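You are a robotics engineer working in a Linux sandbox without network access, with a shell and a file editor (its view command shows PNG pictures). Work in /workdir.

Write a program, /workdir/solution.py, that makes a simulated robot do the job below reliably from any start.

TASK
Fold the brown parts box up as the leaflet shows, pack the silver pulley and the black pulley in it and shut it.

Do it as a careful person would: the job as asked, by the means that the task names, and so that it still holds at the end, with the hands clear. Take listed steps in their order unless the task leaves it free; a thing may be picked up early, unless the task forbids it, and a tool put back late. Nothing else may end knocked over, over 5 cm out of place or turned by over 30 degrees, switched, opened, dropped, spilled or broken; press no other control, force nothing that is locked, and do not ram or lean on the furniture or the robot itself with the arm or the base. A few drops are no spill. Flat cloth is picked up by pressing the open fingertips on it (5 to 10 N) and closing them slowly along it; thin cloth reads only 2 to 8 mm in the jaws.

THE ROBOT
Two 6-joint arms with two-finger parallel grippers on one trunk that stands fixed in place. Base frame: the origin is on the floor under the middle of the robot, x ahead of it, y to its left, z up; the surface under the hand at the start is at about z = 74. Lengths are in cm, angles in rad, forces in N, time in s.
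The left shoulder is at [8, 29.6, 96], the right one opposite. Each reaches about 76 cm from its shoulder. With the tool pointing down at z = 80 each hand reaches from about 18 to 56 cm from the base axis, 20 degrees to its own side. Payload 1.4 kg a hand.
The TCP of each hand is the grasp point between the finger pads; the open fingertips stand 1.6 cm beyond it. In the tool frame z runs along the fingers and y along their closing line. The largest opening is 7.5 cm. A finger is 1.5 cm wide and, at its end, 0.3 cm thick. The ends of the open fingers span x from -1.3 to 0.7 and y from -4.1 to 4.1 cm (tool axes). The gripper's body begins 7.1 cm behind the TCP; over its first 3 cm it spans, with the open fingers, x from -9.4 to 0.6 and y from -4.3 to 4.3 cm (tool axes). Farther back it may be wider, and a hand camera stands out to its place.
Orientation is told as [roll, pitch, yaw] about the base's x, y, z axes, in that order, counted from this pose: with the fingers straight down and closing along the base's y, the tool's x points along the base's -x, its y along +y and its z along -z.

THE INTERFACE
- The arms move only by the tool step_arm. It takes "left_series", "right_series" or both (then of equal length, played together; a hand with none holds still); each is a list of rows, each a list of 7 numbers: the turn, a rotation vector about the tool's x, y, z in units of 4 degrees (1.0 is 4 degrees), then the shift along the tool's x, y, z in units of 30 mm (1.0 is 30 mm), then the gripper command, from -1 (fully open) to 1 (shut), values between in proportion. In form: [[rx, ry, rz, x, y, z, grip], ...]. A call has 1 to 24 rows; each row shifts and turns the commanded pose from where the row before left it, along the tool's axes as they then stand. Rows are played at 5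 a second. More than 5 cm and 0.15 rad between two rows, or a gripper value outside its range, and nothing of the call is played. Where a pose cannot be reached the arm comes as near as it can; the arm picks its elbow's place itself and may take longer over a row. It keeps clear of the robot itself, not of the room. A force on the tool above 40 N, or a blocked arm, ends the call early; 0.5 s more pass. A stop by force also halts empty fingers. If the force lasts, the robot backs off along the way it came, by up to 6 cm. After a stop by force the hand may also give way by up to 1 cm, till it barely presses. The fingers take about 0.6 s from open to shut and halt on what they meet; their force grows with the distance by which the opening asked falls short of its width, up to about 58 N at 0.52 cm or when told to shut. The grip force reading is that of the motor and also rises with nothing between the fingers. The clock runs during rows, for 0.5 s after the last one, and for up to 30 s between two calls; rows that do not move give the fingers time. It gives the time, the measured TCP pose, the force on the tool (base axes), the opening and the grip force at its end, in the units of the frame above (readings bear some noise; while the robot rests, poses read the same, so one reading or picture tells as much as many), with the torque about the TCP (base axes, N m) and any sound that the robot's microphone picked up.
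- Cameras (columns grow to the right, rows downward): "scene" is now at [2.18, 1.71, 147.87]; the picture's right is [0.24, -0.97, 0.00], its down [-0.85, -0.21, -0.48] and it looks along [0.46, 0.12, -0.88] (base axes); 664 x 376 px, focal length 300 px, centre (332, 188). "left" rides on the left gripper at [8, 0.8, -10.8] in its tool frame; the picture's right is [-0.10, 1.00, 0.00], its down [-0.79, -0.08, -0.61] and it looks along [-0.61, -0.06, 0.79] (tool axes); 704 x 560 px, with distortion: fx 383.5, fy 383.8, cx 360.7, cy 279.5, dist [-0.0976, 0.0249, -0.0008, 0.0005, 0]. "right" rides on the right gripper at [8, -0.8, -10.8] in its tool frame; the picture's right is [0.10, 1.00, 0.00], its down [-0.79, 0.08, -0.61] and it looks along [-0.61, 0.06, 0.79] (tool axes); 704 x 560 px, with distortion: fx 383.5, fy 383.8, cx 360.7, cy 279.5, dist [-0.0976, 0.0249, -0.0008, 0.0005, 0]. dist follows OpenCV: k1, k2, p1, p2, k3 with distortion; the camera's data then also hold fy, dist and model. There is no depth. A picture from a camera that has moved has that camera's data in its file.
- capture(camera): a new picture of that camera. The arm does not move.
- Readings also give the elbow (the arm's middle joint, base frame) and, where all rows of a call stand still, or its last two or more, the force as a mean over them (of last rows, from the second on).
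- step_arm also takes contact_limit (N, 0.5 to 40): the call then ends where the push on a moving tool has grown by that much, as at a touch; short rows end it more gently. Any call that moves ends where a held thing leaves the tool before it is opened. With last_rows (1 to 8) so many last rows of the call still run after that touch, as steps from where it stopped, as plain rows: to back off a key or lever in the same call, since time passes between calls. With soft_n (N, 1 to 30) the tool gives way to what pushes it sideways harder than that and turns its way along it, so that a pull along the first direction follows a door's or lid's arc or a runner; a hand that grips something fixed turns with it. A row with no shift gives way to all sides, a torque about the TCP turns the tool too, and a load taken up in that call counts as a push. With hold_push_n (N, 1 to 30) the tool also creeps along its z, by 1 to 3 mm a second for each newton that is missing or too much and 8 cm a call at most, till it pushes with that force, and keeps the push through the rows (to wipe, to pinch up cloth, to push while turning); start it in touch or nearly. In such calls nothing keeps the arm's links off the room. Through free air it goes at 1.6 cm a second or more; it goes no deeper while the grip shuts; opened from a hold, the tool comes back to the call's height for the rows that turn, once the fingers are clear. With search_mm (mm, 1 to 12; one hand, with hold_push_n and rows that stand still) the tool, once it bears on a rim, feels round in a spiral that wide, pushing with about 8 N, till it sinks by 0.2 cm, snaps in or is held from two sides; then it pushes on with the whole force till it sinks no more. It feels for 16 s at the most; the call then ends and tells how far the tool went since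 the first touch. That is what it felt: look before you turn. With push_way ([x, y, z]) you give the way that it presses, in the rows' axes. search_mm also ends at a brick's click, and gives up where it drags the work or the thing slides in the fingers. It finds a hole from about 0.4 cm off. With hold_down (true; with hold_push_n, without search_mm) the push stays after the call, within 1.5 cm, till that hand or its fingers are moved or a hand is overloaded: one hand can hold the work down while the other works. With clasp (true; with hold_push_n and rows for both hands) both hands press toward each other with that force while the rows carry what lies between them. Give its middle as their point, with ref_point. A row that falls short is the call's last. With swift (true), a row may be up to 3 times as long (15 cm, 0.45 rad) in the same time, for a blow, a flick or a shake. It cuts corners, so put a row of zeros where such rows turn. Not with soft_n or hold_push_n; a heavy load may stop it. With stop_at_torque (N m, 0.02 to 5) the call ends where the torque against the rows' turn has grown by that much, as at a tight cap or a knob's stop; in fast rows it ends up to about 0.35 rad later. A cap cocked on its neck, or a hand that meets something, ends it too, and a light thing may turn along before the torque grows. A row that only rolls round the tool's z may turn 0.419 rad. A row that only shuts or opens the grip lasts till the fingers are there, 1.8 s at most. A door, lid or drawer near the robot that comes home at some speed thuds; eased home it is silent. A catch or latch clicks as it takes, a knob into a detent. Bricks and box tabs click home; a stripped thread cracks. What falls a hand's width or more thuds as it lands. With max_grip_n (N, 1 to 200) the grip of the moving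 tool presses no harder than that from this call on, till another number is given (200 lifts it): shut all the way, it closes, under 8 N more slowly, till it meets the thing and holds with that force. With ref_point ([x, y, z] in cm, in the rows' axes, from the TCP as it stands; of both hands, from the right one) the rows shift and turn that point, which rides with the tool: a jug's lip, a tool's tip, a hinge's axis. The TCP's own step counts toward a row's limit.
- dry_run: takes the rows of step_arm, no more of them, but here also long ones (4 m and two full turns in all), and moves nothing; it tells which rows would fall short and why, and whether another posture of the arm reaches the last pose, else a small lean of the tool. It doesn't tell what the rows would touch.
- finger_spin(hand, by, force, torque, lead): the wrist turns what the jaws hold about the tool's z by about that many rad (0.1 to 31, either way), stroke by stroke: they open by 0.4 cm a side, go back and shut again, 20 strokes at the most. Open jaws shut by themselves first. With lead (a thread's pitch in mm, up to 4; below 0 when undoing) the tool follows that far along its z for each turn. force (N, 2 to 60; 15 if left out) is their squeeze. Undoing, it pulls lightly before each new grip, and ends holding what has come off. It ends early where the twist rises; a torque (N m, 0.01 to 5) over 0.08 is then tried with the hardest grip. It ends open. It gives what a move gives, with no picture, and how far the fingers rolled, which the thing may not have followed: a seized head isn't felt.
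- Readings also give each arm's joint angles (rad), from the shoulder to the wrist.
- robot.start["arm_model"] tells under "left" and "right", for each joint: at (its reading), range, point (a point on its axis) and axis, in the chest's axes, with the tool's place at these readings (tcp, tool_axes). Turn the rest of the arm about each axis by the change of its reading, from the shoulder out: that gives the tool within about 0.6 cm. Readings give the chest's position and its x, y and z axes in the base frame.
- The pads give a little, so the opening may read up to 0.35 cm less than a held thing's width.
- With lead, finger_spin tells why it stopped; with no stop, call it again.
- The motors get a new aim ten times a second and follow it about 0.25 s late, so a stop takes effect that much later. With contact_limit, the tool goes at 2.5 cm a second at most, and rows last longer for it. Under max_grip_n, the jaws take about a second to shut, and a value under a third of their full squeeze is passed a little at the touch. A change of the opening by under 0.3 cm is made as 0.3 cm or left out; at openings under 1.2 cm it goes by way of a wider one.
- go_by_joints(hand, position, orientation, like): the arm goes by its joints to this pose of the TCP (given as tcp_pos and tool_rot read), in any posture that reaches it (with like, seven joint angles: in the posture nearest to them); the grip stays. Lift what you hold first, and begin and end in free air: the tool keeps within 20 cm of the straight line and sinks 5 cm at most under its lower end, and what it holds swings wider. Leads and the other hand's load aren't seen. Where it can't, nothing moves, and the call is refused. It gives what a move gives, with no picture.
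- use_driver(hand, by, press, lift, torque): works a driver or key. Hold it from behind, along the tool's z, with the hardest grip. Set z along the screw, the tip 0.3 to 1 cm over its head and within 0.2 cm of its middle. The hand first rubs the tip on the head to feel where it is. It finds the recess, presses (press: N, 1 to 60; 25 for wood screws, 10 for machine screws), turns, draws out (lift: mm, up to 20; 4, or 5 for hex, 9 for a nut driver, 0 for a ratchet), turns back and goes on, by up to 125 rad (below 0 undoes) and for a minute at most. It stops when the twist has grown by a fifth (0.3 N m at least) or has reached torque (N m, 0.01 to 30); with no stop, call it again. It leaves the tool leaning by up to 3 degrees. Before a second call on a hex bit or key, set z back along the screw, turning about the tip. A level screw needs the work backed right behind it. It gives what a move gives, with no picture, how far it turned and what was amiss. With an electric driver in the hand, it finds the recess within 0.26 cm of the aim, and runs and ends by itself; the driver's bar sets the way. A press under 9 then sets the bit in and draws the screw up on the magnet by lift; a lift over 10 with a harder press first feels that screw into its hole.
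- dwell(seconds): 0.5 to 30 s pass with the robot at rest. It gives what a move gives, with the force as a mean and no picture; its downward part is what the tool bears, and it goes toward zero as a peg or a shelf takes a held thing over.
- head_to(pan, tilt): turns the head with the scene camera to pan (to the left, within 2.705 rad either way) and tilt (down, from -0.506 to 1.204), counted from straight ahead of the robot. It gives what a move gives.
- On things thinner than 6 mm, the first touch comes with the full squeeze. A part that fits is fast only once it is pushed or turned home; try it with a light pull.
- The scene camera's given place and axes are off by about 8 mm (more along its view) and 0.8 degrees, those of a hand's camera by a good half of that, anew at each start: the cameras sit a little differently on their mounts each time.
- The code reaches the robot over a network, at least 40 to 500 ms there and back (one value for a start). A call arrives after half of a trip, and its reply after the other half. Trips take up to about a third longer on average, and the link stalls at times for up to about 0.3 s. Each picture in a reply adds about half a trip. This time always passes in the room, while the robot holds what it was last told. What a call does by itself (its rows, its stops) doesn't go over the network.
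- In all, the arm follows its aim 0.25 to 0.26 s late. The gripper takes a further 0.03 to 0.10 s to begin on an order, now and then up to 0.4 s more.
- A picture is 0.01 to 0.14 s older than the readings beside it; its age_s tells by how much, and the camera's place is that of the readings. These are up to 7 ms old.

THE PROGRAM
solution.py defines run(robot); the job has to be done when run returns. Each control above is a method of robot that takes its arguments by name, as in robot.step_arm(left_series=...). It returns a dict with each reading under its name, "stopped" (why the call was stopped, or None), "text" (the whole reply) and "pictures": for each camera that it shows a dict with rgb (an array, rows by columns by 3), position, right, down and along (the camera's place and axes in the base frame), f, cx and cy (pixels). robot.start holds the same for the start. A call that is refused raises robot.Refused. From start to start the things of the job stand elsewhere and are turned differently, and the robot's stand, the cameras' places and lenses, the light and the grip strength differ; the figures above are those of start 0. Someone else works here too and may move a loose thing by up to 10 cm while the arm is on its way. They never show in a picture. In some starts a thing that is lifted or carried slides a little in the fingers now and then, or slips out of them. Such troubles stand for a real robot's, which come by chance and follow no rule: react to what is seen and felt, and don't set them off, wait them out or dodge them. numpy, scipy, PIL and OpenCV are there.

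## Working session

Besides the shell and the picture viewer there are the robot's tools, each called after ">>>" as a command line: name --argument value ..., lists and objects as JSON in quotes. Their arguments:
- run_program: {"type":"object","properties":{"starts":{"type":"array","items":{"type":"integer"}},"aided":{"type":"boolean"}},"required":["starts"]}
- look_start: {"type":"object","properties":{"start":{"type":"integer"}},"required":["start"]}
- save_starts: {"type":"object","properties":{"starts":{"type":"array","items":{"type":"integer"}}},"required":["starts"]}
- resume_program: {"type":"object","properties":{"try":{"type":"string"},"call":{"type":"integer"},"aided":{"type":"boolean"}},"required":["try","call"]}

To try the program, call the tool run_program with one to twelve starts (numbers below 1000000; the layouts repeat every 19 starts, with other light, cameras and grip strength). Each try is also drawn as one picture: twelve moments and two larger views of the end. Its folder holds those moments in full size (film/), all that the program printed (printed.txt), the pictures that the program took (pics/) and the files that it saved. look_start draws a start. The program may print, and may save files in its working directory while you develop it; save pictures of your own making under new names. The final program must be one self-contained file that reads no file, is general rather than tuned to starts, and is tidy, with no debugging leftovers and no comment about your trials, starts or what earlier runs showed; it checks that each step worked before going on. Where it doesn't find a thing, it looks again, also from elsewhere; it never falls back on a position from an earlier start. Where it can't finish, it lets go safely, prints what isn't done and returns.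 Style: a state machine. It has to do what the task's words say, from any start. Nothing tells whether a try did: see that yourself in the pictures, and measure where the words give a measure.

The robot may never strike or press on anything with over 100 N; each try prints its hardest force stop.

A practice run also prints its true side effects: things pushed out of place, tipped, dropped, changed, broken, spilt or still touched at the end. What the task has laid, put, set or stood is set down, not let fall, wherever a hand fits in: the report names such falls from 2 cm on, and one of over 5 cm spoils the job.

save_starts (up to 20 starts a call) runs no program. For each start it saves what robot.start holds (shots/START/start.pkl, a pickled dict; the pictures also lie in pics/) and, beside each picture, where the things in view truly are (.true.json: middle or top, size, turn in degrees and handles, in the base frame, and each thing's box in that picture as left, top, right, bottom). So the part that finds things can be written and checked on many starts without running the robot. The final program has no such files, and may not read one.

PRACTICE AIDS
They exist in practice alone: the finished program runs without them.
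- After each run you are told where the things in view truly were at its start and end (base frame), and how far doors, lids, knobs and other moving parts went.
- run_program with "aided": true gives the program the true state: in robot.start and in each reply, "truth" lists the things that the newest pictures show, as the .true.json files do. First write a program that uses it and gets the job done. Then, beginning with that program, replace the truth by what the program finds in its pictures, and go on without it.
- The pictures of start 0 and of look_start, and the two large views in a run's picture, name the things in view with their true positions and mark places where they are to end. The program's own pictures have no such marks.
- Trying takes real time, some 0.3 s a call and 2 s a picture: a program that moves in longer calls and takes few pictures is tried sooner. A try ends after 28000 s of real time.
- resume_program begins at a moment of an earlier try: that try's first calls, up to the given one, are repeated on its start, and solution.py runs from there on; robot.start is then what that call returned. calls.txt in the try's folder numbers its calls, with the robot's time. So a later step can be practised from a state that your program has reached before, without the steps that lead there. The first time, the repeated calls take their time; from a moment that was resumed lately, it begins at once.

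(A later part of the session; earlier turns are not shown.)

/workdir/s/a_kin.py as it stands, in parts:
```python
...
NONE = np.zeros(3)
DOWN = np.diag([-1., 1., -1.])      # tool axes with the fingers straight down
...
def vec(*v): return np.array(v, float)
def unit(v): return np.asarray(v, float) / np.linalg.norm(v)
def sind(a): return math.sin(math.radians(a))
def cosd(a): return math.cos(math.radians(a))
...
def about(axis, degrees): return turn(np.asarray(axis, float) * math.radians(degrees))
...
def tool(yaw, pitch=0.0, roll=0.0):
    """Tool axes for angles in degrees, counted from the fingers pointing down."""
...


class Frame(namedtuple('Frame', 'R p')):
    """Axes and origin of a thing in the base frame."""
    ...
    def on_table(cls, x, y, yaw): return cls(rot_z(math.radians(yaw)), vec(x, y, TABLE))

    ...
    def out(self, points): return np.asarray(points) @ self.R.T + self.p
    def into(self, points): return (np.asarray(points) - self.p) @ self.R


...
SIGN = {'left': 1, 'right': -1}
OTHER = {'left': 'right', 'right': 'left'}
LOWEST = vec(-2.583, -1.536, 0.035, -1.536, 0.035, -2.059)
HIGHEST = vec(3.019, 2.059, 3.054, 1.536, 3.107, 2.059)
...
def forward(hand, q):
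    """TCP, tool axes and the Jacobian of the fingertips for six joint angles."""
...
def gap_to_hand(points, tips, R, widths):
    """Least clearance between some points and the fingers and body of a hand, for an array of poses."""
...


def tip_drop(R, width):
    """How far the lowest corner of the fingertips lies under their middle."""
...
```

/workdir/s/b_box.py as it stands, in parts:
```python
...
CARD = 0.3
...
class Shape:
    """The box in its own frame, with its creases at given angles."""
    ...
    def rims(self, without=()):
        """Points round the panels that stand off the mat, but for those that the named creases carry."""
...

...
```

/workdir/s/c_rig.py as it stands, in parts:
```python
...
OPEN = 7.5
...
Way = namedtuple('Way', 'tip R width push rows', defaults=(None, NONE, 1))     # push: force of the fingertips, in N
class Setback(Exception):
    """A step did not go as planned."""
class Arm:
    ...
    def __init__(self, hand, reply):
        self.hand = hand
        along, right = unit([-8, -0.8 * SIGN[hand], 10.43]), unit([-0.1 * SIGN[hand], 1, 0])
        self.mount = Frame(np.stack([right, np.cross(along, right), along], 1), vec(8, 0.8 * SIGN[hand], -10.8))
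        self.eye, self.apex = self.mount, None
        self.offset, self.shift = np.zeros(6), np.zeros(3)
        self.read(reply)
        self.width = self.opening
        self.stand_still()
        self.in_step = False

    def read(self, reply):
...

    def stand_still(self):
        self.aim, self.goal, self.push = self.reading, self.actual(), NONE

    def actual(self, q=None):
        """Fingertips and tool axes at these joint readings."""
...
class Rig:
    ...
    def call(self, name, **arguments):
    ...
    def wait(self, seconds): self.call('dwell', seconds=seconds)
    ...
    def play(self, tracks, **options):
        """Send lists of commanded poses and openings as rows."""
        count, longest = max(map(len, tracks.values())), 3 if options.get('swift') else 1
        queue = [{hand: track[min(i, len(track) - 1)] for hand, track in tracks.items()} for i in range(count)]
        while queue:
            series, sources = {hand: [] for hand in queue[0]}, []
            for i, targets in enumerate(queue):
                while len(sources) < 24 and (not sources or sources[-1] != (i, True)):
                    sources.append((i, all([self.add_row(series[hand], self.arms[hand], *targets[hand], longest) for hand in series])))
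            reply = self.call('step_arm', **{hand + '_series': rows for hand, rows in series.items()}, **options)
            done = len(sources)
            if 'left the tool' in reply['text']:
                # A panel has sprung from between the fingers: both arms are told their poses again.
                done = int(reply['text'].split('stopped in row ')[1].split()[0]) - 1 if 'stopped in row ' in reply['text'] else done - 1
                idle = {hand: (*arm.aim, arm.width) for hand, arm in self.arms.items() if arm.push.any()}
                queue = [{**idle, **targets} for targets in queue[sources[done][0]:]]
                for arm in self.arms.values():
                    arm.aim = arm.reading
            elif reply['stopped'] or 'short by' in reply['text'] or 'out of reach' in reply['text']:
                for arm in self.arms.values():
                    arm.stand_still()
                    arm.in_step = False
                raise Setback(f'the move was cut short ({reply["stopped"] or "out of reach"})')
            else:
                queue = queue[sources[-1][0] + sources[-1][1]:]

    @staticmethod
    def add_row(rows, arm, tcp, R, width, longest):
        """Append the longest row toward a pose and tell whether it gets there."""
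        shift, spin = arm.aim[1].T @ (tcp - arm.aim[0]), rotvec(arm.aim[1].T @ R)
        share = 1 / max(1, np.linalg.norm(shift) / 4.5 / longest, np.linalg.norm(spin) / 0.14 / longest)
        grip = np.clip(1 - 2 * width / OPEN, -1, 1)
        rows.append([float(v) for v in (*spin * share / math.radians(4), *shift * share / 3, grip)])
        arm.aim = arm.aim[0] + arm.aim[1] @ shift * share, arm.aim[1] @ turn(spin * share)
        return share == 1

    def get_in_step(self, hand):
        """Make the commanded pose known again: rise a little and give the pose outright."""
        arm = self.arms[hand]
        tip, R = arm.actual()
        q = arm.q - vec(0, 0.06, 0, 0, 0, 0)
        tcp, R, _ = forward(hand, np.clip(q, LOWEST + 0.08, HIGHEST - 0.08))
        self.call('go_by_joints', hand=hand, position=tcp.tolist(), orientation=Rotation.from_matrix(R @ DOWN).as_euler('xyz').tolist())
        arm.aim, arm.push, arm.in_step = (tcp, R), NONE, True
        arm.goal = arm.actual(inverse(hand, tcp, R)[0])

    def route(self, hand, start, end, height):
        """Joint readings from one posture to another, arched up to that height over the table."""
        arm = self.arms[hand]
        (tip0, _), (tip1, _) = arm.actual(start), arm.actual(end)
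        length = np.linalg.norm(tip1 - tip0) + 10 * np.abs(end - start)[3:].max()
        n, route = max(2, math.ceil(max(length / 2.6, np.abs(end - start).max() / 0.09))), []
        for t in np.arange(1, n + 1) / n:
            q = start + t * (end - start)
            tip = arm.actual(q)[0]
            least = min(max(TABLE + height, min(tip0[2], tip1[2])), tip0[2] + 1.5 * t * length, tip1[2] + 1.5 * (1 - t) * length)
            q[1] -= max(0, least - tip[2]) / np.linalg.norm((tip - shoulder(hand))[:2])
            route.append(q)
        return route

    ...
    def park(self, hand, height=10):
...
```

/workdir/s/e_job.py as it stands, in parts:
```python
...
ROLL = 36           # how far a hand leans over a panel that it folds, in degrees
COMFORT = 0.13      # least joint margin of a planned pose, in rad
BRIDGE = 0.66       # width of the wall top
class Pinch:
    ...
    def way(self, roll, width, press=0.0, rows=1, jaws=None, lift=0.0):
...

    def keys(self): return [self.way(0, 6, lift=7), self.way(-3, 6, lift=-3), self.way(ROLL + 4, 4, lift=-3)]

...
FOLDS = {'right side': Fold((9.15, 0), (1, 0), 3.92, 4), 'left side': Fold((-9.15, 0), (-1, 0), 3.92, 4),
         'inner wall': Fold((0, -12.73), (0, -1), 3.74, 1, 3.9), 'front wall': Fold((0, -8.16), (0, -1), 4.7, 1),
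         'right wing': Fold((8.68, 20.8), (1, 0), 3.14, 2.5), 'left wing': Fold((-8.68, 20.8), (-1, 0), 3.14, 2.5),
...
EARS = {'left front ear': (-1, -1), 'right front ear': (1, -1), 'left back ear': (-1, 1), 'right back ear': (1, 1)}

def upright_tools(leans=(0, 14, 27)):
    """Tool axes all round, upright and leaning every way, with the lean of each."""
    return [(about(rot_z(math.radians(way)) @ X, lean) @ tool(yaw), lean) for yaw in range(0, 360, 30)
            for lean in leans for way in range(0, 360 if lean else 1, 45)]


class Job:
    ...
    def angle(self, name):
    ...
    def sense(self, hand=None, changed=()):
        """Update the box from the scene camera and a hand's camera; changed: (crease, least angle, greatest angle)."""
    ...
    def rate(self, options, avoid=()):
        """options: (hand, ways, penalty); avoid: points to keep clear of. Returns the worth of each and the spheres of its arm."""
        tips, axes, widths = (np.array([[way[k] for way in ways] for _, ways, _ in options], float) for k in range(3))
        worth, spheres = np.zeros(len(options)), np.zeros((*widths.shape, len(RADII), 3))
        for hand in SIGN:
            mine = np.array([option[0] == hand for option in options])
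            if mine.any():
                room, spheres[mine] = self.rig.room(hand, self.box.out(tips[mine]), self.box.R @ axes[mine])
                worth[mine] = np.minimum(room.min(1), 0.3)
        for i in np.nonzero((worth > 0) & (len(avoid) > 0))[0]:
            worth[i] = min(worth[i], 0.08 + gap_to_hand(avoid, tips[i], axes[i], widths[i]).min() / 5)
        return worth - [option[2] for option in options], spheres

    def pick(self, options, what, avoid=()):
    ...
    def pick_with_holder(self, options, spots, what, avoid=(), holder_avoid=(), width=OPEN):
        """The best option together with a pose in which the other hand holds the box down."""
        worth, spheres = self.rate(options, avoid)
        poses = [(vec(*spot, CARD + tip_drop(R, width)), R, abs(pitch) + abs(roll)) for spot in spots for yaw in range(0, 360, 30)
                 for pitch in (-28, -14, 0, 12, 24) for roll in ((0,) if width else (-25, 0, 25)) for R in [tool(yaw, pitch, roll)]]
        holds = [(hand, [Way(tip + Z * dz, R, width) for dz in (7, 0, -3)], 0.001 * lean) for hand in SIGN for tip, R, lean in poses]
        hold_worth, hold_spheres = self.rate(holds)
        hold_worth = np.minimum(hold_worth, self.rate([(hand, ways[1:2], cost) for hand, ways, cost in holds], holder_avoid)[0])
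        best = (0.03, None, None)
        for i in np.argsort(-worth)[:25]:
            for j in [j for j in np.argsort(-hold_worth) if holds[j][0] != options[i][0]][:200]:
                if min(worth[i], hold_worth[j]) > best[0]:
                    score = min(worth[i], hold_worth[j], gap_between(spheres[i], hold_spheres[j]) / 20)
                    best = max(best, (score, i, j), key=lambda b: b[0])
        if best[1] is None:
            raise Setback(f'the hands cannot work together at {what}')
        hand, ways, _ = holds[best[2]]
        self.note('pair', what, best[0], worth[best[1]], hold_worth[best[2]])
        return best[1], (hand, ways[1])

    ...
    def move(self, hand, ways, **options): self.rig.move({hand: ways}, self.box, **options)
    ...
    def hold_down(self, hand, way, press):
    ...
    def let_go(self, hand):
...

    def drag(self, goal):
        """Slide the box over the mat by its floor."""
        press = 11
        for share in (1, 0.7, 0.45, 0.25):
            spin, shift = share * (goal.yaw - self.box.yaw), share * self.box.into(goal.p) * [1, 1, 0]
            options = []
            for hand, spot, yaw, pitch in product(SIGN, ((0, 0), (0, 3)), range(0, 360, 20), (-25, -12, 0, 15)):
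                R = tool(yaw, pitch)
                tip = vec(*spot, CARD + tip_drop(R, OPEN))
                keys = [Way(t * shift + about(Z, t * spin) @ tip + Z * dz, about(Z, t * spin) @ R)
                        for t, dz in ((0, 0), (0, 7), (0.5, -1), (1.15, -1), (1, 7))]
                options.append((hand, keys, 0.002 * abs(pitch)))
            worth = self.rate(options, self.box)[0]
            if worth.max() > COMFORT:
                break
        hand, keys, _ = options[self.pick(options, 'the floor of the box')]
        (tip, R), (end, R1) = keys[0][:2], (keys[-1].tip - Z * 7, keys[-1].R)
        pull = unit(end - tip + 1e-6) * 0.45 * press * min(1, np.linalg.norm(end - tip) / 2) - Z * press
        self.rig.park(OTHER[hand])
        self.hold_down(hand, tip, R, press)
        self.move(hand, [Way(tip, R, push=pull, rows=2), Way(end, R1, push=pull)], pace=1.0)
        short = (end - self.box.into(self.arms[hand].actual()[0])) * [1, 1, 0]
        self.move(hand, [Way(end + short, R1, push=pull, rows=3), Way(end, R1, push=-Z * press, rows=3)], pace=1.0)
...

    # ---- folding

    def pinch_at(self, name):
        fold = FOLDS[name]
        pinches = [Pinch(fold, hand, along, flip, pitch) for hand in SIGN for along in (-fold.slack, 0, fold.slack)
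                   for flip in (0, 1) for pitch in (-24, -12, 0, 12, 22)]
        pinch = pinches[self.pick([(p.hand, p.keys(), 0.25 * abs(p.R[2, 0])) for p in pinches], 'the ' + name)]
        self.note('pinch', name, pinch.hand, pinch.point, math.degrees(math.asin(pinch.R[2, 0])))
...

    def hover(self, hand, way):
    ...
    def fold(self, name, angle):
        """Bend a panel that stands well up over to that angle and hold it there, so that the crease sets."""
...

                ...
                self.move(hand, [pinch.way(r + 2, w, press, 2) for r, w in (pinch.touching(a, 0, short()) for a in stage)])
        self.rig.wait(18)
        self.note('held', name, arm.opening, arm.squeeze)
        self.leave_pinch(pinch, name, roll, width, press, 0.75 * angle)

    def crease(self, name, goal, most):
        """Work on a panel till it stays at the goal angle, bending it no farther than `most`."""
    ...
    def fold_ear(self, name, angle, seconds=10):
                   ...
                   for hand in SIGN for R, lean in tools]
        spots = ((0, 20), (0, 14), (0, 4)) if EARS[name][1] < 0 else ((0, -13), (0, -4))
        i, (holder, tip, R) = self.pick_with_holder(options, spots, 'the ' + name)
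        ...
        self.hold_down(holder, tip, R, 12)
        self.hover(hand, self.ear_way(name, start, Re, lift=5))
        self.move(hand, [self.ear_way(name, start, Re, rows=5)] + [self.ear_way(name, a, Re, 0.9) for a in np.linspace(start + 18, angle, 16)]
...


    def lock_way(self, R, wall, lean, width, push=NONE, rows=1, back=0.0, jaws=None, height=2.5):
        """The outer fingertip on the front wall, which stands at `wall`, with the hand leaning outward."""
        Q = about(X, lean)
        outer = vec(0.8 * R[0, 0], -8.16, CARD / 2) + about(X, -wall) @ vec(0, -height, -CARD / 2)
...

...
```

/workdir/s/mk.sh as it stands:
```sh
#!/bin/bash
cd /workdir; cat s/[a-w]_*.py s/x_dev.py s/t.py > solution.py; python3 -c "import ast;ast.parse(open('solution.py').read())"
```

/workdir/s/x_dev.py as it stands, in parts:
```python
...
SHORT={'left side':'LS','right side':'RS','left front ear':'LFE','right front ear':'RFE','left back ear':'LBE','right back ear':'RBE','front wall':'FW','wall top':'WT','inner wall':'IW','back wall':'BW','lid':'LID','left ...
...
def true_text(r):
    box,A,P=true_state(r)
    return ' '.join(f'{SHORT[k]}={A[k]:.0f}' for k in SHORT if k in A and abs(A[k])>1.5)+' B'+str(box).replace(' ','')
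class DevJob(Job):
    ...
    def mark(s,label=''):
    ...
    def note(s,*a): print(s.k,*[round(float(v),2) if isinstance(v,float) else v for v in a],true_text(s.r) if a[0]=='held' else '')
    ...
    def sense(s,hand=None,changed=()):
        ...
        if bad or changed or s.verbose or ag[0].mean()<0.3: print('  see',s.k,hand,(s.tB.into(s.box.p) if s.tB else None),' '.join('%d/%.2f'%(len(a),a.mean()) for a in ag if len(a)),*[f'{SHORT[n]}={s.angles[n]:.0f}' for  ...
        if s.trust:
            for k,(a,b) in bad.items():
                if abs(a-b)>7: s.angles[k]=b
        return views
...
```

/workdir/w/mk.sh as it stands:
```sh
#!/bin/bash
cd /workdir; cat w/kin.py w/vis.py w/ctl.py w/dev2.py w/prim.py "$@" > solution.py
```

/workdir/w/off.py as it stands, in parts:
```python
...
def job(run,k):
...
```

```bash
cd /workdir; python3 - <<'E'
s=open('s/c_rig.py').read()
a=s.index("        while queue:"); b=s.index("    @staticmethod\n    def add_row")
s=s[:a]+'''        while queue:
            series, sources = {hand: [] for hand in queue[0]}, []
            for i, targets in enumerate(queue):
                while len(sources) < 24 and (not sources or sources[-1] != (i, True)):
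                    sources.append((i, all([self.add_row(series[hand], self.arms[hand], *targets[hand]) for hand in series])))
            reply = self.call('step_arm', **{hand + '_series': rows for hand, rows in series.items()}, **options)
            if 'left the tool' in reply['text']:
                # A panel has sprung from between the fingers, which makes both arms forget what they were told.
                row = int(reply['text'].split('stopped in row ')[1].split()[0]) if 'stopped in row ' in reply['text'] else len(sources)
                targets, *queue = queue[sources[row - 1][0]:]
                for hand, arm in self.arms.items():
                    if hand in targets or arm.push.any():
                        self.tell(hand, *targets.get(hand, arm.aim)[:2])
                    else:
                        arm.stand_still()
            elif reply['stopped'] or 'short by' in reply['text'] or 'out of reach' in reply['text']:
                for arm in self.arms.values():
                    arm.stand_still()
                raise Setback(f'the move was cut short ({reply["stopped"] or "out of reach"})')
            else:
                queue = queue[sources[-1][0] + sources[-1][1]:]

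'''+s[b:]
s=s.replace("count, longest = max(map(len, tracks.values())), 3 if options.get('swift') else 1","count = max(map(len, tracks.values()))")
s=s.replace("width, longest):","width):").replace(" / 4.5 / longest"," / 4.5").replace(" / 0.14 / longest"," / 0.14")
s=s.replace('''        self.stand_still()
        self.in_step = False
''','''        self.stand_still()
''').replace("self.aim, self.goal, self.push = self.reading, self.actual(), NONE","self.aim, self.goal, self.push, self.in_step = self.reading, self.actual(), NONE, False")
a=s.index("    def get_in_step"); b=s.index("    def route")
s=s[:a]+'''    def tell(self, hand, tcp, R):
        """Give an arm its pose outright, so that the pose which the next rows count from is known."""
        self.call('go_by_joints', hand=hand, position=tcp.tolist(), orientation=Rotation.from_matrix(R @ DOWN).as_euler('xyz').tolist())
        self.arms[hand].aim, self.arms[hand].in_step = (tcp, R), True

    def get_in_step(self, hand):
        arm = self.arms[hand]
        q = np.clip(arm.q - vec(0, 0.06, 0, 0, 0, 0), LOWEST + 0.08, HIGHEST - 0.08)
        self.tell(hand, *forward(hand, q)[:2])
        arm.goal, arm.push = arm.actual(q), NONE

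'''+s[b:]
open('s/c_rig.py','w').write(s)

s=open('s/e_job.py').read()
s=s.replace('''        self.rig.wait(18)
        self.note('held', name, arm.opening, arm.squeeze)
''','''        if name.endswith('side') and angle > steep:
            # The ears meet the flat walls here, so the last degrees take a firm squeeze.
            self.move(hand, [pinch.way(roll, width, 30, 3), pinch.way(roll, width - 0.4, 30, jaws=0), pinch.way(roll, width - 0.4, 30, 8, jaws=0)], max_grip_n=13)
            self.note('held', name, arm.opening, arm.squeeze)
        self.rig.wait(15)
        width = arm.opening
        self.note('held', name, arm.opening, arm.squeeze)
''')
a=s.index("        spots = ((0, 20), (0, 14)"); b=s.index("        self.hover(hand, self.ear_way")
s=s[:a]+'''        spots = ((0, 20), (0, 14), (0, 4)) if EARS[name][1] < 0 else ((0, -12), (0, -4))
        i, (holder, hold) = self.pick_with_holder(options, spots, 'the ' + name, holder_avoid=Shape(self.angles).rims())
        hand, Re = options[i][0], options[i][1][0].R
        self.note('ear', hand, holder, hold.tip, Re[:, 2], Re[:, 0])
        self.rig.park(hand)
        self.hold_down(holder, hold, 12)
'''+s[b:]
s=s[:s.index("\n\n    def lock_way")]+'''
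    def thumb_way(self, R, x, wall, top, hem, push=NONE, rows=1, away=NONE):
        """Shut fingertips against the inner wall, just beyond its crease."""
        touch = ridge(wall, top) + 0.7 * heading(wall + hem) + CARD / 2 * heading(wall + hem - 90)
        return Way(touch + X * x - Y * (0.7 * abs(R[1, 0]) + 0.3 * abs(R[1, 1])) + away, R, 0.0, push, rows)

    def crease_top(self):
        """Stand the front wall up with a fingertip and press on its ridge, which creases the wall top."""
        wall, top, hem = self.angles['front wall'], self.angles['wall top'], self.angle('inner wall')
        thumbs = [(hand, about(X, lean) @ tool(yaw), x, lean) for hand in SIGN for yaw in (45, 65, 90, 115, 135, 225, 245, 270, 295, 315)
                  for lean in (0, 10) for x in (-4, 0, 4)]
        options = [(hand, [self.thumb_way(R, x, wall, top, hem, away=5 * Z - 2 * Y), self.thumb_way(R, x, wall, top, hem, away=-2 * Y),
                           Way(ridge(90, 90) + X * x, R, 0.0), Way(ridge(90, 90) + X * x - 5 * Z, R, 0.0)], 0.002 * lean + 0.005 * abs(x) - 0.02 * R[1, 0])
                   for hand, R, x, lean in thumbs]
        i, (holder, hold) = self.pick_with_holder(options, ((0, 5.5), (0, 10), (0, 14)), 'the front wall', holder_avoid=Shape(self.angles).rims())
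        hand, R, x, _ = thumbs[i]
        self.note('thumb', hand, x, R[:, 0], R[:, 2], hold.tip, hold.R[:, 0], hold.R[:, 2])
        self.rig.park(hand)
        self.hold_down(holder, hold, 20)
        self.hover(hand, options[i][1][0])
        self.mark('thumb hover'); self.verbose = True
        self.move(hand, [self.thumb_way(R, x, wall, top, hem, rows=4, away=-1.5 * Y), self.thumb_way(R, x, wall, top, hem, rows=4)], max_grip_n=200)
        self.move(hand, [self.thumb_way(R, x, a, top, hem + 8, Y * 4.5 - Z * 3 * t) for t, a in np.linspace((0, wall), (1, 89), 14)[1:]])
        on_top = ridge(89, 15) + X * x + Z * 0.2
        self.move(hand, [Way(on_top, R, 0.0, Y * 2 - Z * 12, 5)])
        for top in (40, 65, 90):
            self.move(hand, [Way(ridge(89, top) + X * x + Z * 0.15, R, 0.0, -Z * (12 + top / 4.5), 4)])
        self.rig.wait(15)
        self.note('held')
        self.move(hand, [Way(ridge(89, 60) + X * x + Z * 0.15, R, 0.0, Y * 2 - Z * 3, 6), Way(ridge(60, 50) + X * x + Z * 0.6, R, 0.0, NONE, 6),
                         Way(ridge(50, 50) + X * x + Z * 6, R, 0.0)])
        self.verbose = False
        self.let_go(holder)
        self.sense(hand, [('front wall', 30, 95), ('inner wall', 20, 130), ('wall top', 0, 90)])
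'''
s=s.replace('''def upright_tools(''','''FOOT = vec(0, -8.16, CARD / 2)      # the front wall's crease


def heading(angle): return vec(0, -cosd(angle), sind(angle))
def ridge(wall, top): return FOOT + 3.91 * heading(wall) + BRIDGE * heading(wall + top)


def upright_tools(''')
open('s/e_job.py','w').write(s)
E
cat > s/t.py <<'E'
def run(robot):
    j=DevJob(robot,'071',206)
    for a in j.arms.values(): a.stand_still()
    j.fold('right side',134); j.mark()
    j.fold('left side',134); j.mark()
    for e in EARS: j.fold_ear(e,140); j.mark(e)
    j.crease('inner wall',55,108)
    j.crease('front wall',30,80)
    j.crease_top(); j.mark('top')
E
sh s/mk.sh; cat > w/e.py <<'E'
exec(open('/workdir/w/off.py').read())
j=job('071',206)
j.angles.update({'left side':83,'right side':83,'front wall':34,'inner wall':62,**dict.fromkeys(EARS,80)})
class Stop(Exception): pass
def stop(*a): raise Stop
j.rig.park=stop
for e in EARS:
    try: j.fold_ear(e,140)
    except Stop: pass
try: j.crease_top()
except Stop: pass
E
time python3 w/e.py
```

```text
206 pair the left front ear 0.3 0.3 0.3 
206 ear right left [ 0.  20.   0.3] [ 0.  0. -1.] [-0.87  0.5   0.  ] 
206 pair the right front ear 0.26 0.26 0.3 
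206 ear right left [ 0.  20.   0.3] [ 0.17  0.17 -0.97] [-0.86  0.51 -0.06] 
206 pair the left back ear 0.3 0.3 0.3 
206 ear left right [  0.  -12.    0.3] [ 0.  0. -1.] [-1.  0.  0.] 
206 pair the right back ear 0.3 0.3 0.3 
206 ear left right [  0.  -12.    0.3] [ 0.  0. -1.] [-1.  0.  0.] 
206 pair the front wall 0.3 0.31 0.3 
206 thumb right 0 [-0.71  0.71  0.  ] [ 0.  0. -1.] [ 0.  14.   0.3] [-1.  0.  0.] [ 0.  0. -1.] 
real	0m2.563s
user	0m1.650s
sys	0m0.227s
```

>>> resume_program --try "071_start6" --call 206 --aided true

```text
start 6: the program crashed; ended at 599 s after 10 calls; force stops 0; side effects: pk box right side is still touched; picture: runs/072_start6/film.png
truly, at the start (base frame, cm): brown parts box middle [34.8, 3.3, 74.1], turned -19.0 degrees; silver pulley middle [51.8, -10.0, 75.3], turned 134.0 degrees; brown parts box inside top [34.9, 3.5, 74.3], turned -19.0 degrees; black pulley middle [29.3, -18.9, 75.3], turned 109.0 degrees; brown parts box left back ear middle [27.6, 16.4, 74.1], turned to 0.0 degrees (shut 90.0, open 0.0); brown parts box back wall middle [38.1, 12.9, 74.1], turned to -0.0 degrees (shut 90.0, open 0.0); brown parts box left side middle [24.3, 6.9, 74.1], turned to 0.0 degrees (shut 90.0, open 0.0); brown parts box left lid wing middle [31.7, 25.5, 74.1], turned to 0.0 degrees (shut 90.0, open 0.0); brown parts box lid middle [41.2, 22.0, 74.1], turned to 0.0 degrees (shut 90.0, open 0.0); brown parts box inner wall middle [30.1, -10.5, 74.1], turned to 0.0 degrees (shut 90.0, open 0.0); brown parts box right back ear middle [48.6, 9.3, 74.1], turned to 0.0 degrees (shut 90.0, open 0.0); brown parts box left front ear middle [21.0, -2.8, 74.1], turned to 0.0 degrees (shut 90.0, open 0.0);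 brown parts box wall top middle [30.8, -8.4, 74.1], turned to 0.0 degrees (shut 90.0, open 0.0); brown parts box front wall middle [31.6, -6.3, 74.1], turned to -0.0 degrees (shut 90.0, open 0.0); brown parts box right side middle [45.3, -0.3, 74.1], turned to 0.0 degrees (shut 90.0, open 0.0); brown parts box right lid wing middle [50.9, 19.0, 74.1], turned to 0.0 degrees (shut 90.0, open 0.0)
truly, at the end (base frame, cm): brown parts box middle [40.5, 9.1, 74.2], turned -4.0 degrees; silver pulley middle [51.8, -10.0, 75.3], turned 134.0 degrees; brown parts box inside top [40.5, 9.3, 74.4], turned -4.0 degrees; black pulley middle [29.3, -18.9, 75.3], turned 109.0 degrees; brown parts box right side middle [48.3, 8.6, 75.8], turned to 130.2 degrees (shut 90.0, open 0.0); brown parts box right back ear middle [49.0, 18.7, 75.8], turned to 0.0 degrees (shut 90.0, open 0.0); brown parts box back wall middle [41.1, 19.2, 74.2], turned to 0.1 degrees (shut 90.0, open 0.0); brown parts box right front ear middle [47.7, -1.6, 75.8], turned to 0.1 degrees (shut 90.0, open 0.0); brown parts box front wall middle [39.9, -1.0, 74.2], turned to 0.1 degrees (shut 90.0, open 0.0); brown parts box left side middle [31.0, 9.7, 76.1], turned to 81.5 degrees (shut 90.0, open 0.0); brown parts box left back ear middle [31.7, 19.7, 76.1], turned to -0.0 degrees (shut 90.0, open 0.0); brown parts box lid middle [41.7, 28.8, 74.2], turned to -0.1 degrees (shut 90.0, open 0.0); brown parts box wall top middle [39.7, -3.3, 74.2], turned to -0.0 degrees (shut 90.0, open 0.0); brown parts box inner wall middle [39.6, -5.5, 74.2], turned to -0.0 degrees (shut 90.0, open 0.0); brown parts box left front ear middle [30.4, -0.5, 76.1], turned to -0.0 degrees (shut 90.0, open 0.0); brown parts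 box left lid wing middle [31.6, 29.7, 74.2], turned to 0.2 degrees (shut 90.0, open 0.0)
truly, parts that move: brown parts box left back ear turns from 90 (shut) to 0 (open) degrees: 0 at the start, -8.3 to 0.1 on the way, -0 at the end; brown parts box back wall turns from 90 (shut) to 0 (open) degrees: -0 at the start, -0 to 0.2 on the way, 0.1 at the end; brown parts box left side turns from 90 (shut) to 0 (open) degrees: 0 at the start, 0 to 138.2 on the way, 81.5 at the end; brown parts box left lid wing turns from 90 (shut) to 0 (open) degrees: 0 at the start, 0 to 0.2 on the way, 0.2 at the end; brown parts box lid turns from 90 (shut) to 0 (open) degrees: 0 at the start, -0.1 to 0 on the way, -0.1 at the end; brown parts box inner wall turns from 90 (shut) to 0 (open) degrees: 0 at the start, 0 to 0 on the way, -0 at the end; brown parts box right back ear turns from 90 (shut) to 0 (open) degrees: 0 at the start, 0 to 0 on the way, 0 at the end; brown parts box left front ear turns from 90 (shut) to 0 (open) degrees: 0 at the start, 0 to 0 on the way, -0 at the end
206 pinch right side left [9.15 4.   0.3 ] 0.0 
212 held inset 5.0 4.54 0.1 LS=82 RS=117 B(40.5,9.2,74.1,-4.0,0)
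213 held inset 4.89 4.2 0.0 LS=82 RS=121 B(40.5,9.2,74.1,-4.0,0)
214 held inset 4.8 3.84 0.1 LS=82 RS=126 B(40.5,9.2,74.1,-4.0,0)
   NOTE 216 stopped in row 12 (left hand): the arm was blocked; the commanded pose is now the measured one
Traceback (most recent call last):
  File "solution.py", line 1031, in run
    j.fold('right side',134); j.mark()
    ~~~~~~^^^^^^^^^^^^^^^^^^
  File "solution.py", line 855, in fold
    self.move(hand, [pinch.way(roll, width, 30, 3), pinch.way(roll, width - 0.4, 30, jaws=0), pinch.way(roll, width - 0.4, 30, 8, jaws=0)], max_grip_n=13)
    ~~~~~~~~~^^^^^^^^^^^^^^^^^^^^^^^^^^^^^^^^^^^^^^^^^^^^^^^^^^^^^^^^^^^^^^^^^^^^^^^^^^^^^^^^^^^^^^^^^^^^^^^^^^^^^^^^^^^^^^^^^^^^^^^^^^^^^^^^^^^^^^^^^^^^^
  File "solution.py", line 731, in move
    def move(self, hand, ways, **options): self.rig.move({hand: ways}, self.box, **options)
                                           ~~~~~~~~~~~~~^^^^^^^^^^^^^^^^^^^^^^^^^^^^^^^^^^^
  File "solution.py", line 322, in move
    self.play(tracks, **options)
    ~~~~~~~~~^^^^^^^^^^^^^^^^^^^
  File "solution.py", line 346, in play
    raise Setback(f'the move was cut short ({reply["stopped"] or "out of reach"})')
<run_path>.Setback: the move was cut short (stopped in row 12 (left hand): the arm was blocked; the commanded pose is now the measured one)
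```

```bash
cd /workdir; grep -v "^  see.*[0-9]$" runs/072*/printed.txt | sed -e 's/FL=100//' | cut -c1-150 | head -62
```

```text
206 pinch right side left [9.15 4.   0.3 ] 0.0 
212 held inset 5.0 4.54 0.1 LS=82 RS=117 B(40.5,9.2,74.1,-4.0,0)
213 held inset 4.89 4.2 0.0 LS=82 RS=121 B(40.5,9.2,74.1,-4.0,0)
214 held inset 4.8 3.84 0.1 LS=82 RS=126 B(40.5,9.2,74.1,-4.0,0)
   NOTE 216 stopped in row 12 (left hand): the arm was blocked; the commanded pose is now the measured one
Traceback (most recent call last):
  File "solution.py", line 1031, in run
    j.fold('right side',134); j.mark()
    ~~~~~~^^^^^^^^^^^^^^^^^^
  File "solution.py", line 855, in fold
    self.move(hand, [pinch.way(roll, width, 30, 3), pinch.way(roll, width - 0.4, 30, jaws=0), pinch.way(roll, width - 0.4, 30, 8, jaws=0)], max_grip_n
    ~~~~~~~~~^^^^^^^^^^^^^^^^^^^^^^^^^^^^^^^^^^^^^^^^^^^^^^^^^^^^^^^^^^^^^^^^^^^^^^^^^^^^^^^^^^^^^^^^^^^^^^^^^^^^^^^^^^^^^^^^^^^^^^^^^^^^^^^^^^^^^^^^^
  File "solution.py", line 731, in move
    def move(self, hand, ways, **options): self.rig.move({hand: ways}, self.box, **options)
                                           ~~~~~~~~~~~~~^^^^^^^^^^^^^^^^^^^^^^^^^^^^^^^^^^^
  File "solution.py", line 322, in move
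    self.play(tracks, **options)
    ~~~~~~~~~^^^^^^^^^^^^^^^^^^^
  File "solution.py", line 346, in play
    raise Setback(f'the move was cut short ({reply["stopped"] or "out of reach"})')
<run_path>.Setback: the move was cut short (stopped in row 12 (left hand): the arm was blocked; the commanded pose is now the measured one)
```

```bash
cd /workdir; python3 - <<'E'
s=open('s/e_job.py').read()
a=s.index("        if name.endswith('side') and angle"); b=s.index("        self.rig.wait(15)\n        width")
s=s[:a]+s[b:]
s=s.replace("        self.rig.wait(15)\n        width = arm.opening\n","        self.rig.wait(15)\n")
open('s/e_job.py','w').write(s)
E
cat > s/t.py <<'E'
def run(robot):
    j=DevJob(robot,'071',206)
    for a in j.arms.values(): a.stand_still()
    for e in EARS: j.fold_ear(e,140); j.mark(e)
    j.crease('inner wall',55,108)
    j.crease('front wall',30,80)
    j.crease_top(); j.mark('top')
E
sh s/mk.sh
```

```text
(no output)
```

>>> resume_program --try "071_start6" --call 206 --aided true

```text
start 6: the program crashed; ended at 962 s after 124 calls; force stops 0; side effects: none; picture: runs/073_start6/film.png
truly, at the start (base frame, cm): brown parts box middle [34.8, 3.3, 74.1], turned -19.0 degrees; silver pulley middle [51.8, -10.0, 75.3], turned 134.0 degrees; brown parts box inside top [34.9, 3.5, 74.3], turned -19.0 degrees; black pulley middle [29.3, -18.9, 75.3], turned 109.0 degrees; brown parts box left back ear middle [27.6, 16.4, 74.1], turned to 0.0 degrees (shut 90.0, open 0.0); brown parts box back wall middle [38.1, 12.9, 74.1], turned to -0.0 degrees (shut 90.0, open 0.0); brown parts box left side middle [24.3, 6.9, 74.1], turned to 0.0 degrees (shut 90.0, open 0.0); brown parts box left lid wing middle [31.7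, 25.5, 74.1], turned to 0.0 degrees (shut 90.0, open 0.0); brown parts box lid middle [41.2, 22.0, 74.1], turned to 0.0 degrees (shut 90.0, open 0.0); brown parts box inner wall middle [30.1, -10.5, 74.1], turned to 0.0 degrees (shut 90.0, open 0.0); brown parts box right back ear middle [48.6, 9.3, 74.1], turned to 0.0 degrees (shut 90.0, open 0.0); brown parts box left front ear middle [21.0, -2.8, 74.1], turned to 0.0 degrees (shut 90.0, open 0.0); brown parts box wall top middle [30.8, -8.4, 74.1], turned to 0.0 degrees (shut 90.0, open 0.0); brown parts box front wall middle [31.6, -6.3, 74.1], turned to -0.0 degrees (shut 90.0, open 0.0); brown parts box right side middle [45.3, -0.3, 74.1], turned to 0.0 degrees (shut 90.0, open 0.0); brown parts box right lid wing middle [50.9, 19.0, 74.1], turned to 0.0 degrees (shut 90.0, open 0.0)
truly, at the end (base frame, cm): brown parts box middle [41.0, 13.6, 74.2], turned -3.0 degrees; silver pulley middle [51.8, -10.0, 75.3], turned 134.0 degrees; brown parts box inside top [41.0, 13.8, 74.3], turned -3.0 degrees; black pulley middle [29.3, -18.9, 75.3], turned 109.0 degrees; brown parts box inner wall middle [40.2, -0.2, 75.7], turned to 54.3 degrees (shut 90.0, open 0.0); brown parts box wall top middle [40.3, 1.2, 74.2], turned to 1.2 degrees (shut 90.0, open 0.0); brown parts box front wall middle [40.4, 3.5, 74.1], turned to 0.0 degrees (shut 90.0, open 0.0); brown parts box left front ear middle [33.1, 5.7, 76.7], turned to 78.3 degrees (shut 90.0, open 0.0); brown parts box right front ear middle [48.2, 4.9, 76.8], turned to 78.8 degrees (shut 90.0, open 0.0); brown parts box left side middle [31.3, 14.2, 76.0], turned to 74.2 degrees (shut 90.0, open 0.0); brown parts box right side middle [50.9, 13.0, 76.0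], turned to 68.1 degrees (shut 90.0, open 0.0); brown parts box left back ear middle [33.9, 22.2, 76.6], turned to 81.3 degrees (shut 90.0, open 0.0); brown parts box right back ear middle [49.3, 21.2, 76.8], turned to 83.2 degrees (shut 90.0, open 0.0); brown parts box back wall middle [41.6, 23.7, 74.2], turned to -0.1 degrees (shut 90.0, open 0.0); leaflet middle [71.7, 10.3, 87.3], turned -97.0 degrees; brown parts box lid middle [42.2, 33.3, 74.1], turned to 0.0 degrees (shut 90.0, open 0.0)
truly, parts that move: brown parts box left back ear turns from 90 (shut) to 0 (open) degrees: 0 at the start, 0 to 138.5 on the way, 81.3 at the end; brown parts box back wall turns from 90 (shut) to 0 (open) degrees: -0 at the start, -0.3 to -0 on the way, -0.1 at the end; brown parts box left side turns from 90 (shut) to 0 (open) degrees: 0 at the start, 0 to 81.5 on the way, 74.2 at the end; brown parts box left lid wing turns from 90 (shut) to 0 (open) degrees: 0 at the start, 0 to 0.1 on the way, 0.1 at the end; brown parts box lid turns from 90 (shut) to 0 (open) degrees: 0 at the start, -0.2 to 0.1 on the way, 0 at the end; brown parts box inner wall turns from 90 (shut) to 0 (open) degrees: 0 at the start, 0 to 96.8 on the way, 54.3 at the end; brown parts box right back ear turns from 90 (shut) to 0 (open) degrees: 0 at the start, 0 to 141.6 on the way, 83.2 at the end; brown parts box left front ear turns from 90 (shut) to 0 (open) degrees: 0 at the start, 0 to 133.7 on the way, 78.3 at the end
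inch inner wall left [ -1.   -12.73   0.3 ] 0.0 
  see 279 left [0.33 0.19 0.05] 315/0.28 409/0.50
282 held inner wall LS=74 RS=68 LFE=79 RFE=79 RBE=84 WT=11 IW=63 B(40.6,10.7,74.2,-4.0,0)
  see 285 left [0.34 0.01 0.04] 200/0.55 333/0.49 IW=23 WT=10
MARK 285 inner wall LS=74 RS=68 LFE=79 RFE=79 LBE=82 RBE=84 IW=35 B(40.6,10.8,74.2,-4.0,0)
285 pinch inner wall left [ -1.   -12.73   0.3 ] 0.0 
291 held inner wall 3.97 0.1 LS=74 RS=68 LFE=78 RFE=79 LBE=81 RBE=83 WT=10 IW=65 B(40.8,11.9,74.2,-3.0,0)
  see 294 left [ 0.27  0.1  -0.01] 205/0.52 243/0.60 IW=17 WT=18
MARK 294 inner wall LS=74 RS=68 LFE=78 RFE=79 LBE=81 RBE=83 IW=36 B(40.8,12.0,74.2,-3.0,0)
294 pinch inner wall left [  0.   -12.73   0.3 ] 0.0 
300 held inner wall 3.95 0.0 LS=74 RS=68 LFE=78 RFE=79 LBE=81 RBE=83 WT=11 IW=78 B(40.9,12.6,74.2,-3.0,0)
  see 303 left [ 0.28  0.11 -0.06] 234/0.36 267/0.53 IW=20 WT=22
MARK 303 inner wall LS=74 RS=68 LFE=78 RFE=79 LBE=81 RBE=83 IW=45 B(40.9,12.8,74.2,-3.0,0)
303 pinch inner wall left [  0.   -12.73   0.3 ] 0.0 
309 held inner wall 4.2 0.0 LS=74 RS=68 LFE=78 RFE=79 LBE=81 RBE=83 WT=10 IW=94 B(40.9,12.8,74.2,-3.0,0)
  see 312 left [0.25 0.12 0.05] 236/0.43 298/0.50 IW=23 WT=22
MARK 312 inner wall LS=74 RS=68 LFE=78 RFE=79 LBE=81 RBE=83 IW=46 B(40.9,13.0,74.2,-3.0,0)
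312 pinch inner wall left [  0.   -12.73   0.3 ] 0.0 
318 held inner wall 4.26 0.1 LS=74 RS=68 LFE=78 RFE=79 LBE=81 RBE=83 WT=8 IW=97 B(41.0,13.0,74.2,-3.0,0)
  see 321 left [0.22 0.04 0.12] 339/0.30 378/0.39 IW=47 WT=-1
MARK 321 inner wall LS=74 RS=68 LFE=78 RFE=79 LBE=81 RBE=83 IW=46 B(40.9,13.3,74.2,-3.0,0)
321 pinch inner wall left [  0.   -12.73   0.3 ] 0.0 
  see 324 left [0.18 0.08 0.07] 312/0.36 373/0.39 BAD RBE 79 true 83
327 held inner wall 4.3 0.1 LS=74 RS=68 LFE=78 RFE=79 LBE=81 RBE=83 WT=7 IW=90 B(41.0,13.6,74.2,-3.0,0)
  see 330 left [0.2  0.08 0.07] 315/0.30 389/0.38 IW=54 WT=0 BAD RBE 79 true 83
MARK 330 inner wall LS=74 RS=68 LFE=78 RFE=79 LBE=81 RBE=83 IW=54 B(41.0,13.6,74.2,-3.0,0)
Traceback (most recent call last):
  File "solution.py", line 1027, in run
    j.crease('inner wall',55,108)
    ~~~~~~~~^^^^^^^^^^^^^^^^^^^^^
  File "solution.py", line 870, in crease
    raise Setback(f'the {name} does not stay up')
<run_path>.Setback: the inner wall does not stay up
```

```bash
cd /workdir; grep -E "MARK|NOTE|BAD" runs/073*/printed.txt | sed -e 's/FL=100//' | cut -c1-150 | head -40
```

```text
  see 213 right [-0.11 -0.15 -0.13] 298/0.66 372/0.56 BAD FL 106 true 100
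  see 219 right [-0.39 -0.19  0.23] 341/0.60 465/0.51 LFE=79 BAD FL 106 true 100 BAD LS 80 true 74
MARK 219 left front ear LS=74 LFE=79  B(40.4,9.2,74.2,-4.0,0)
  see 225 right [ 0.41 -0.09 -0.02] 144/0.56 406/0.63 BAD FL 107 true 100
  see 231 right [ 0.28 -0.23  0.16] 233/0.46 510/0.52 RFE=82 BAD FL 108 true 100
MARK 231 right front ear RS=69 RFE=83  B(40.4,9.2,74.2,-4.0,0)
MARK 243 left back ear LS=74 RS=69 LFE=79 RFE=83 LBE=82 B(40.4,9.2,74.2,-4.0,0)
  see 256 left [-0.07  0.62 -0.14] 323/0.41 423/0.58 RBE=84 BAD FL 96 true 100
MARK 256 right back ear LS=74 RS=68 RFE=83 LBE=82 RBE=84  B(40.4,9.2,74.2,-4.0,0)
MARK 267 inner wall LS=74 RS=68 LFE=79 RFE=79 RBE=84 IW=12 B(40.5,9.5,74.2,-4.0,0)
MARK 276 inner wall LS=74 RS=68 LFE=79 RFE=79 LBE=82 RBE=84 IW=26 B(40.5,9.9,74.2,-4.0,0)
MARK 285 inner wall LS=74 RS=68 LFE=79 RFE=79 LBE=82 RBE=84 IW=35 B(40.6,10.8,74.2,-4.0,0)
MARK 294 inner wall LS=74 RS=68 LFE=78 RFE=79 LBE=81 RBE=83 IW=36 B(40.8,12.0,74.2,-3.0,0)
MARK 303 inner wall LS=74 RS=68 LFE=78 RFE=79 LBE=81 RBE=83 IW=45 B(40.9,12.8,74.2,-3.0,0)
MARK 312 inner wall LS=74 RS=68 LFE=78 RFE=79 LBE=81 RBE=83 IW=46 B(40.9,13.0,74.2,-3.0,0)
MARK 321 inner wall LS=74 RS=68 LFE=78 RFE=79 LBE=81 RBE=83 IW=46 B(40.9,13.3,74.2,-3.0,0)
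  see 324 left [0.18 0.08 0.07] 312/0.36 373/0.39 BAD RBE 79 true 83
  see 330 left [0.2  0.08 0.07] 315/0.30 389/0.38 IW=54 WT=0 BAD RBE 79 true 83
MARK 330 inner wall LS=74 RS=68 LFE=78 RFE=79 LBE=81 RBE=83 IW=54 B(41.0,13.6,74.2,-3.0,0)
```

```bash
cd /workdir; python3 - <<'E'
s=open('s/e_job.py').read()
s=s.replace("""            worth[i] = min(worth[i], 0.08 + gap_to_hand(avoid, tips[i], axes[i], widths[i]).min() / 5)""",
"""            worth[i] = min(worth[i], 0.08 + gap_to_hand(avoid, tips[i], axes[i], widths[i])[tips[i, :, 2] > 0].min() / 5)""")
s=s.replace("""        hold_worth, hold_spheres = self.rate(holds)
        hold_worth = np.minimum(hold_worth, self.rate([(hand, ways[1:2], cost) for hand, ways, cost in holds], holder_avoid)[0])
""","""        hold_worth, hold_spheres = self.rate(holds, holder_avoid)
""")
s=s.replace("def keys(self): return [self.way(0, 6, lift=7), self.way(-3, 6, lift=-3), self.way(ROLL + 4, 4, lift=-3)]",
"def keys(self): return [self.way(0, 6, lift=7), self.way(-3, 6, lift=-3), self.way(ROLL + 4, 4, lift=-4), self.way(0, 6), self.way(ROLL, 4)]")
s=s.replace("for along in (-fold.slack, 0, fold.slack)","for along in np.linspace(-fold.slack, fold.slack, 5)")
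s=s.replace("""        pinch = pinches[self.pick([(p.hand, p.keys(), 0.25 * abs(p.R[2, 0])) for p in pinches], 'the ' + name)]""",
"""        avoid = Shape(self.angles).rims(without=[name] + ['front wall'] * (name == 'inner wall'))
        pinch = pinches[self.pick([(p.hand, p.keys(), 0.25 * abs(p.R[2, 0])) for p in pinches], 'the ' + name, avoid)]""")
s=s.replace("3.74, 1, 3.9)","3.74, 3, 3.9)").replace("4.7, 1)","4.7, 3)")
a=s.index("    def drag(self"); b=s.index("    # ---- folding")
s=s[:a]+'''    def drag(self, goal, spots=((0, 0), (0, 3))):
        """Slide the box over the mat with two fingertips pressed on it."""
        press = 11
        for share in (1, 0.7, 0.45, 0.25):
            spin, shift = share * (goal.yaw - self.box.yaw), share * self.box.into(goal.p) * [1, 1, 0]
            options = []
            for hand, spot, yaw, pitch in product(SIGN, spots, range(0, 360, 20), (-25, -12, 0, 15)):
                R = tool(yaw, pitch)
                tip = vec(*spot, CARD + tip_drop(R, OPEN))
                keys = [Way(t * shift + about(Z, t * spin) @ tip + Z * dz, about(Z, t * spin) @ R, OPEN)
                        for t, dz in ((0, 0), (0, 7), (0.5, -1), (1.15, -1), (1, 7))]
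                options.append((hand, keys, 0.002 * abs(pitch)))
            avoid = Shape(self.angles).rims()
            if np.minimum(self.rate(options)[0], self.rate([(hand, keys[:2], 0) for hand, keys, _ in options], avoid)[0]).max() > COMFORT:
                break
        worth = np.minimum(self.rate(options)[0], self.rate([(hand, keys[:2], 0) for hand, keys, _ in options], avoid)[0])
        hand, keys, _ = options[np.argmax(worth)]
        (tip, R), (end, R1) = keys[0][:2], (keys[-1].tip - Z * 7, keys[-1].R)
        pull = unit(end - tip + 1e-6) * 0.45 * press * min(1, np.linalg.norm(end - tip) / 2) - Z * press
        self.rig.park(OTHER[hand])
        self.hold_down(hand, keys[0], press)
        self.move(hand, [Way(tip, R, push=pull, rows=2), Way(end, R1, push=pull)], pace=1.0)
        short = (end - self.box.into(self.arms[hand].actual()[0])) * [1, 1, 0]
        self.move(hand, [Way(end + short, R1, push=pull, rows=3), Way(end, R1, push=-Z * press, rows=3)], pace=1.0)
        self.let_go(hand)
        self.box = Frame(self.box.R @ about(Z, 0.8 * spin), self.box.out(0.9 * shift))
        self.sense(hand)

'''+s[b:]
a=s.index("    def thumb_way(")
s=s[:a]+'''    def thumb_way(self, R, x, wall, top, hem, push=NONE, rows=1, away=NONE, along=0.7):
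        """Shut fingertips against the inner wall, just beyond its crease."""
        touch = ridge(wall, top) + along * heading(wall + hem) + CARD / 2 * heading(wall + hem - 90)
        return Way(touch + X * x - Y * (0.7 * abs(R[1, 0]) + 0.3 * abs(R[1, 1])) + away, R, 0.0, push, rows)

    def crease_top(self):
        """Stand the front wall up with a fingertip and press on its ridge, which creases the wall top."""
        wall, top, hem = self.angles['front wall'], self.angles['wall top'], self.angle('inner wall')
        thumbs = [(hand, about(X, lean) @ tool(yaw), x, lean) for hand in SIGN for yaw in (45, 65, 90, 115, 135, 225, 245, 270, 295, 315)
                  for lean in (0, 10) for x in (-4, 0, 4)]
        options = [(hand, [Way(vec(x, -17, 7), R, 0.0), Way(vec(x, -17, 1), R, 0.0), Way(ridge(90, 90) + X * x, R, 0.0),
                           Way(ridge(90, 90) + X * x - 5 * Z, R, 0.0)], 0.002 * lean + 0.005 * abs(x) - 0.02 * R[1, 0]) for hand, R, x, lean in thumbs]
        i, (holder, hold) = self.pick_with_holder(options, ((0, 5.5), (0, 10), (0, 14)), 'the front wall', holder_avoid=Shape(self.angles).rims())
        hand, R, x, _ = thumbs[i]
        self.note('thumb', hand, x, R[:, 0], R[:, 2], hold.tip, hold.R[:, 0], hold.R[:, 2])
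        self.rig.park(hand)
        self.hold_down(holder, hold, 20)
        if wall < 35:
            clear = -Y * (1 + 3 * max(0, cosd(wall + hem)))
            self.hover(hand, self.thumb_way(R, x, wall, top, hem, away=clear + 6 * Z, along=1.2))
            self.mark('raise hover'); self.verbose = True
            self.move(hand, [self.thumb_way(R, x, wall, top, hem, rows=4, away=clear, along=1.2), self.thumb_way(R, x, wall + 3, top, hem + 15, Y * 3, 6, along=1.2)], max_grip_n=200)
            for stage in np.array_split(np.linspace(wall + 6, 87, 21), 3):
                self.move(hand, [self.thumb_way(R, x, a, top, hem + 15, heading(a + 110) * 3.5, along=1.2) for a in stage])
            self.rig.wait(12)
            self.note('held')
            self.move(hand, [self.thumb_way(R, x, a, top, hem, along=1.2) for a in np.linspace(87, 40, 8)] + [self.thumb_way(R, x, 40, top, hem, away=5 * Z - Y)])
            self.sense(hand, [('front wall', 0, 70), ('inner wall', 20, 100)])
            wall, top, hem = self.angles['front wall'], self.angles['wall top'], self.angle('inner wall')
        self.hover(hand, self.thumb_way(R, x, wall, top, hem, away=5 * Z - 1.5 * Y))
        self.mark('thumb hover'); self.verbose = True
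        self.move(hand, [self.thumb_way(R, x, wall, top, hem, rows=4, away=-1.5 * Y), self.thumb_way(R, x, wall, top, hem, rows=4)], max_grip_n=200)
        self.move(hand, [self.thumb_way(R, x, a, top, hem + 8, Y * 4.5 - Z * 3 * t) for t, a in np.linspace((0, wall), (1, 89), 14)[1:]])
        on_top = ridge(89, 15) + X * x + Z * 0.2
        self.move(hand, [Way(on_top, R, 0.0, Y * 2 - Z * 12, 5)])
        for top in (40, 65, 90):
            self.move(hand, [Way(ridge(89, top) + X * x + Z * 0.15, R, 0.0, -Z * (12 + top / 4.5), 4)])
        self.rig.wait(15)
        self.note('held')
        self.move(hand, [Way(ridge(89, 60) + X * x + Z * 0.15, R, 0.0, Y * 2 - Z * 3, 6), Way(ridge(60, 50) + X * x + Z * 0.6, R, 0.0, NONE, 6),
                         Way(ridge(50, 50) + X * x + Z * 6, R, 0.0)])
        self.verbose = False
        self.let_go(holder)
        self.sense(hand, [('front wall', 30, 95), ('inner wall', 20, 130), ('wall top', 0, 90)])
'''
open('s/e_job.py','w').write(s)
s=open('s/x_dev.py').read()
s=s.replace("""' '.join(f'{SHORT[k]}={A[k]:.0f}' for k in SHORT if k in A and abs(A[k])>1.5)""","""' '.join(f'{SHORT[k]}={A[k]:.0f}' for k in SHORT if k in A and abs(A[k])>1.5 and SHORT[k] not in QUIET)""").replace("STD=(","QUIET=[]\nSTD=(")
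s=s.replace("""        if s.trust:
""","""        if s.trust:
            if 'wall top' in s.tA and 'inner wall' in s.tA and abs(s.angles['wall top']-s.tA['wall top'])>7: s.angles.update({k:s.tA[k] for k in('wall top','inner wall')}); bad.pop('wall top',0); bad.pop('inner wall',0)
""")
open('s/x_dev.py','w').write(s)
E
cat > s/t.py <<'E'
def run(robot):
    j=DevJob(robot,'073',330); QUIET[:]='FL','LBE','RBE'
    j.drag(Frame.on_table(40.5,9,-3)); j.mark('dragged')
    j.crease_top(); j.mark('top')
E
sh s/mk.sh
```

```text
(no output)
```

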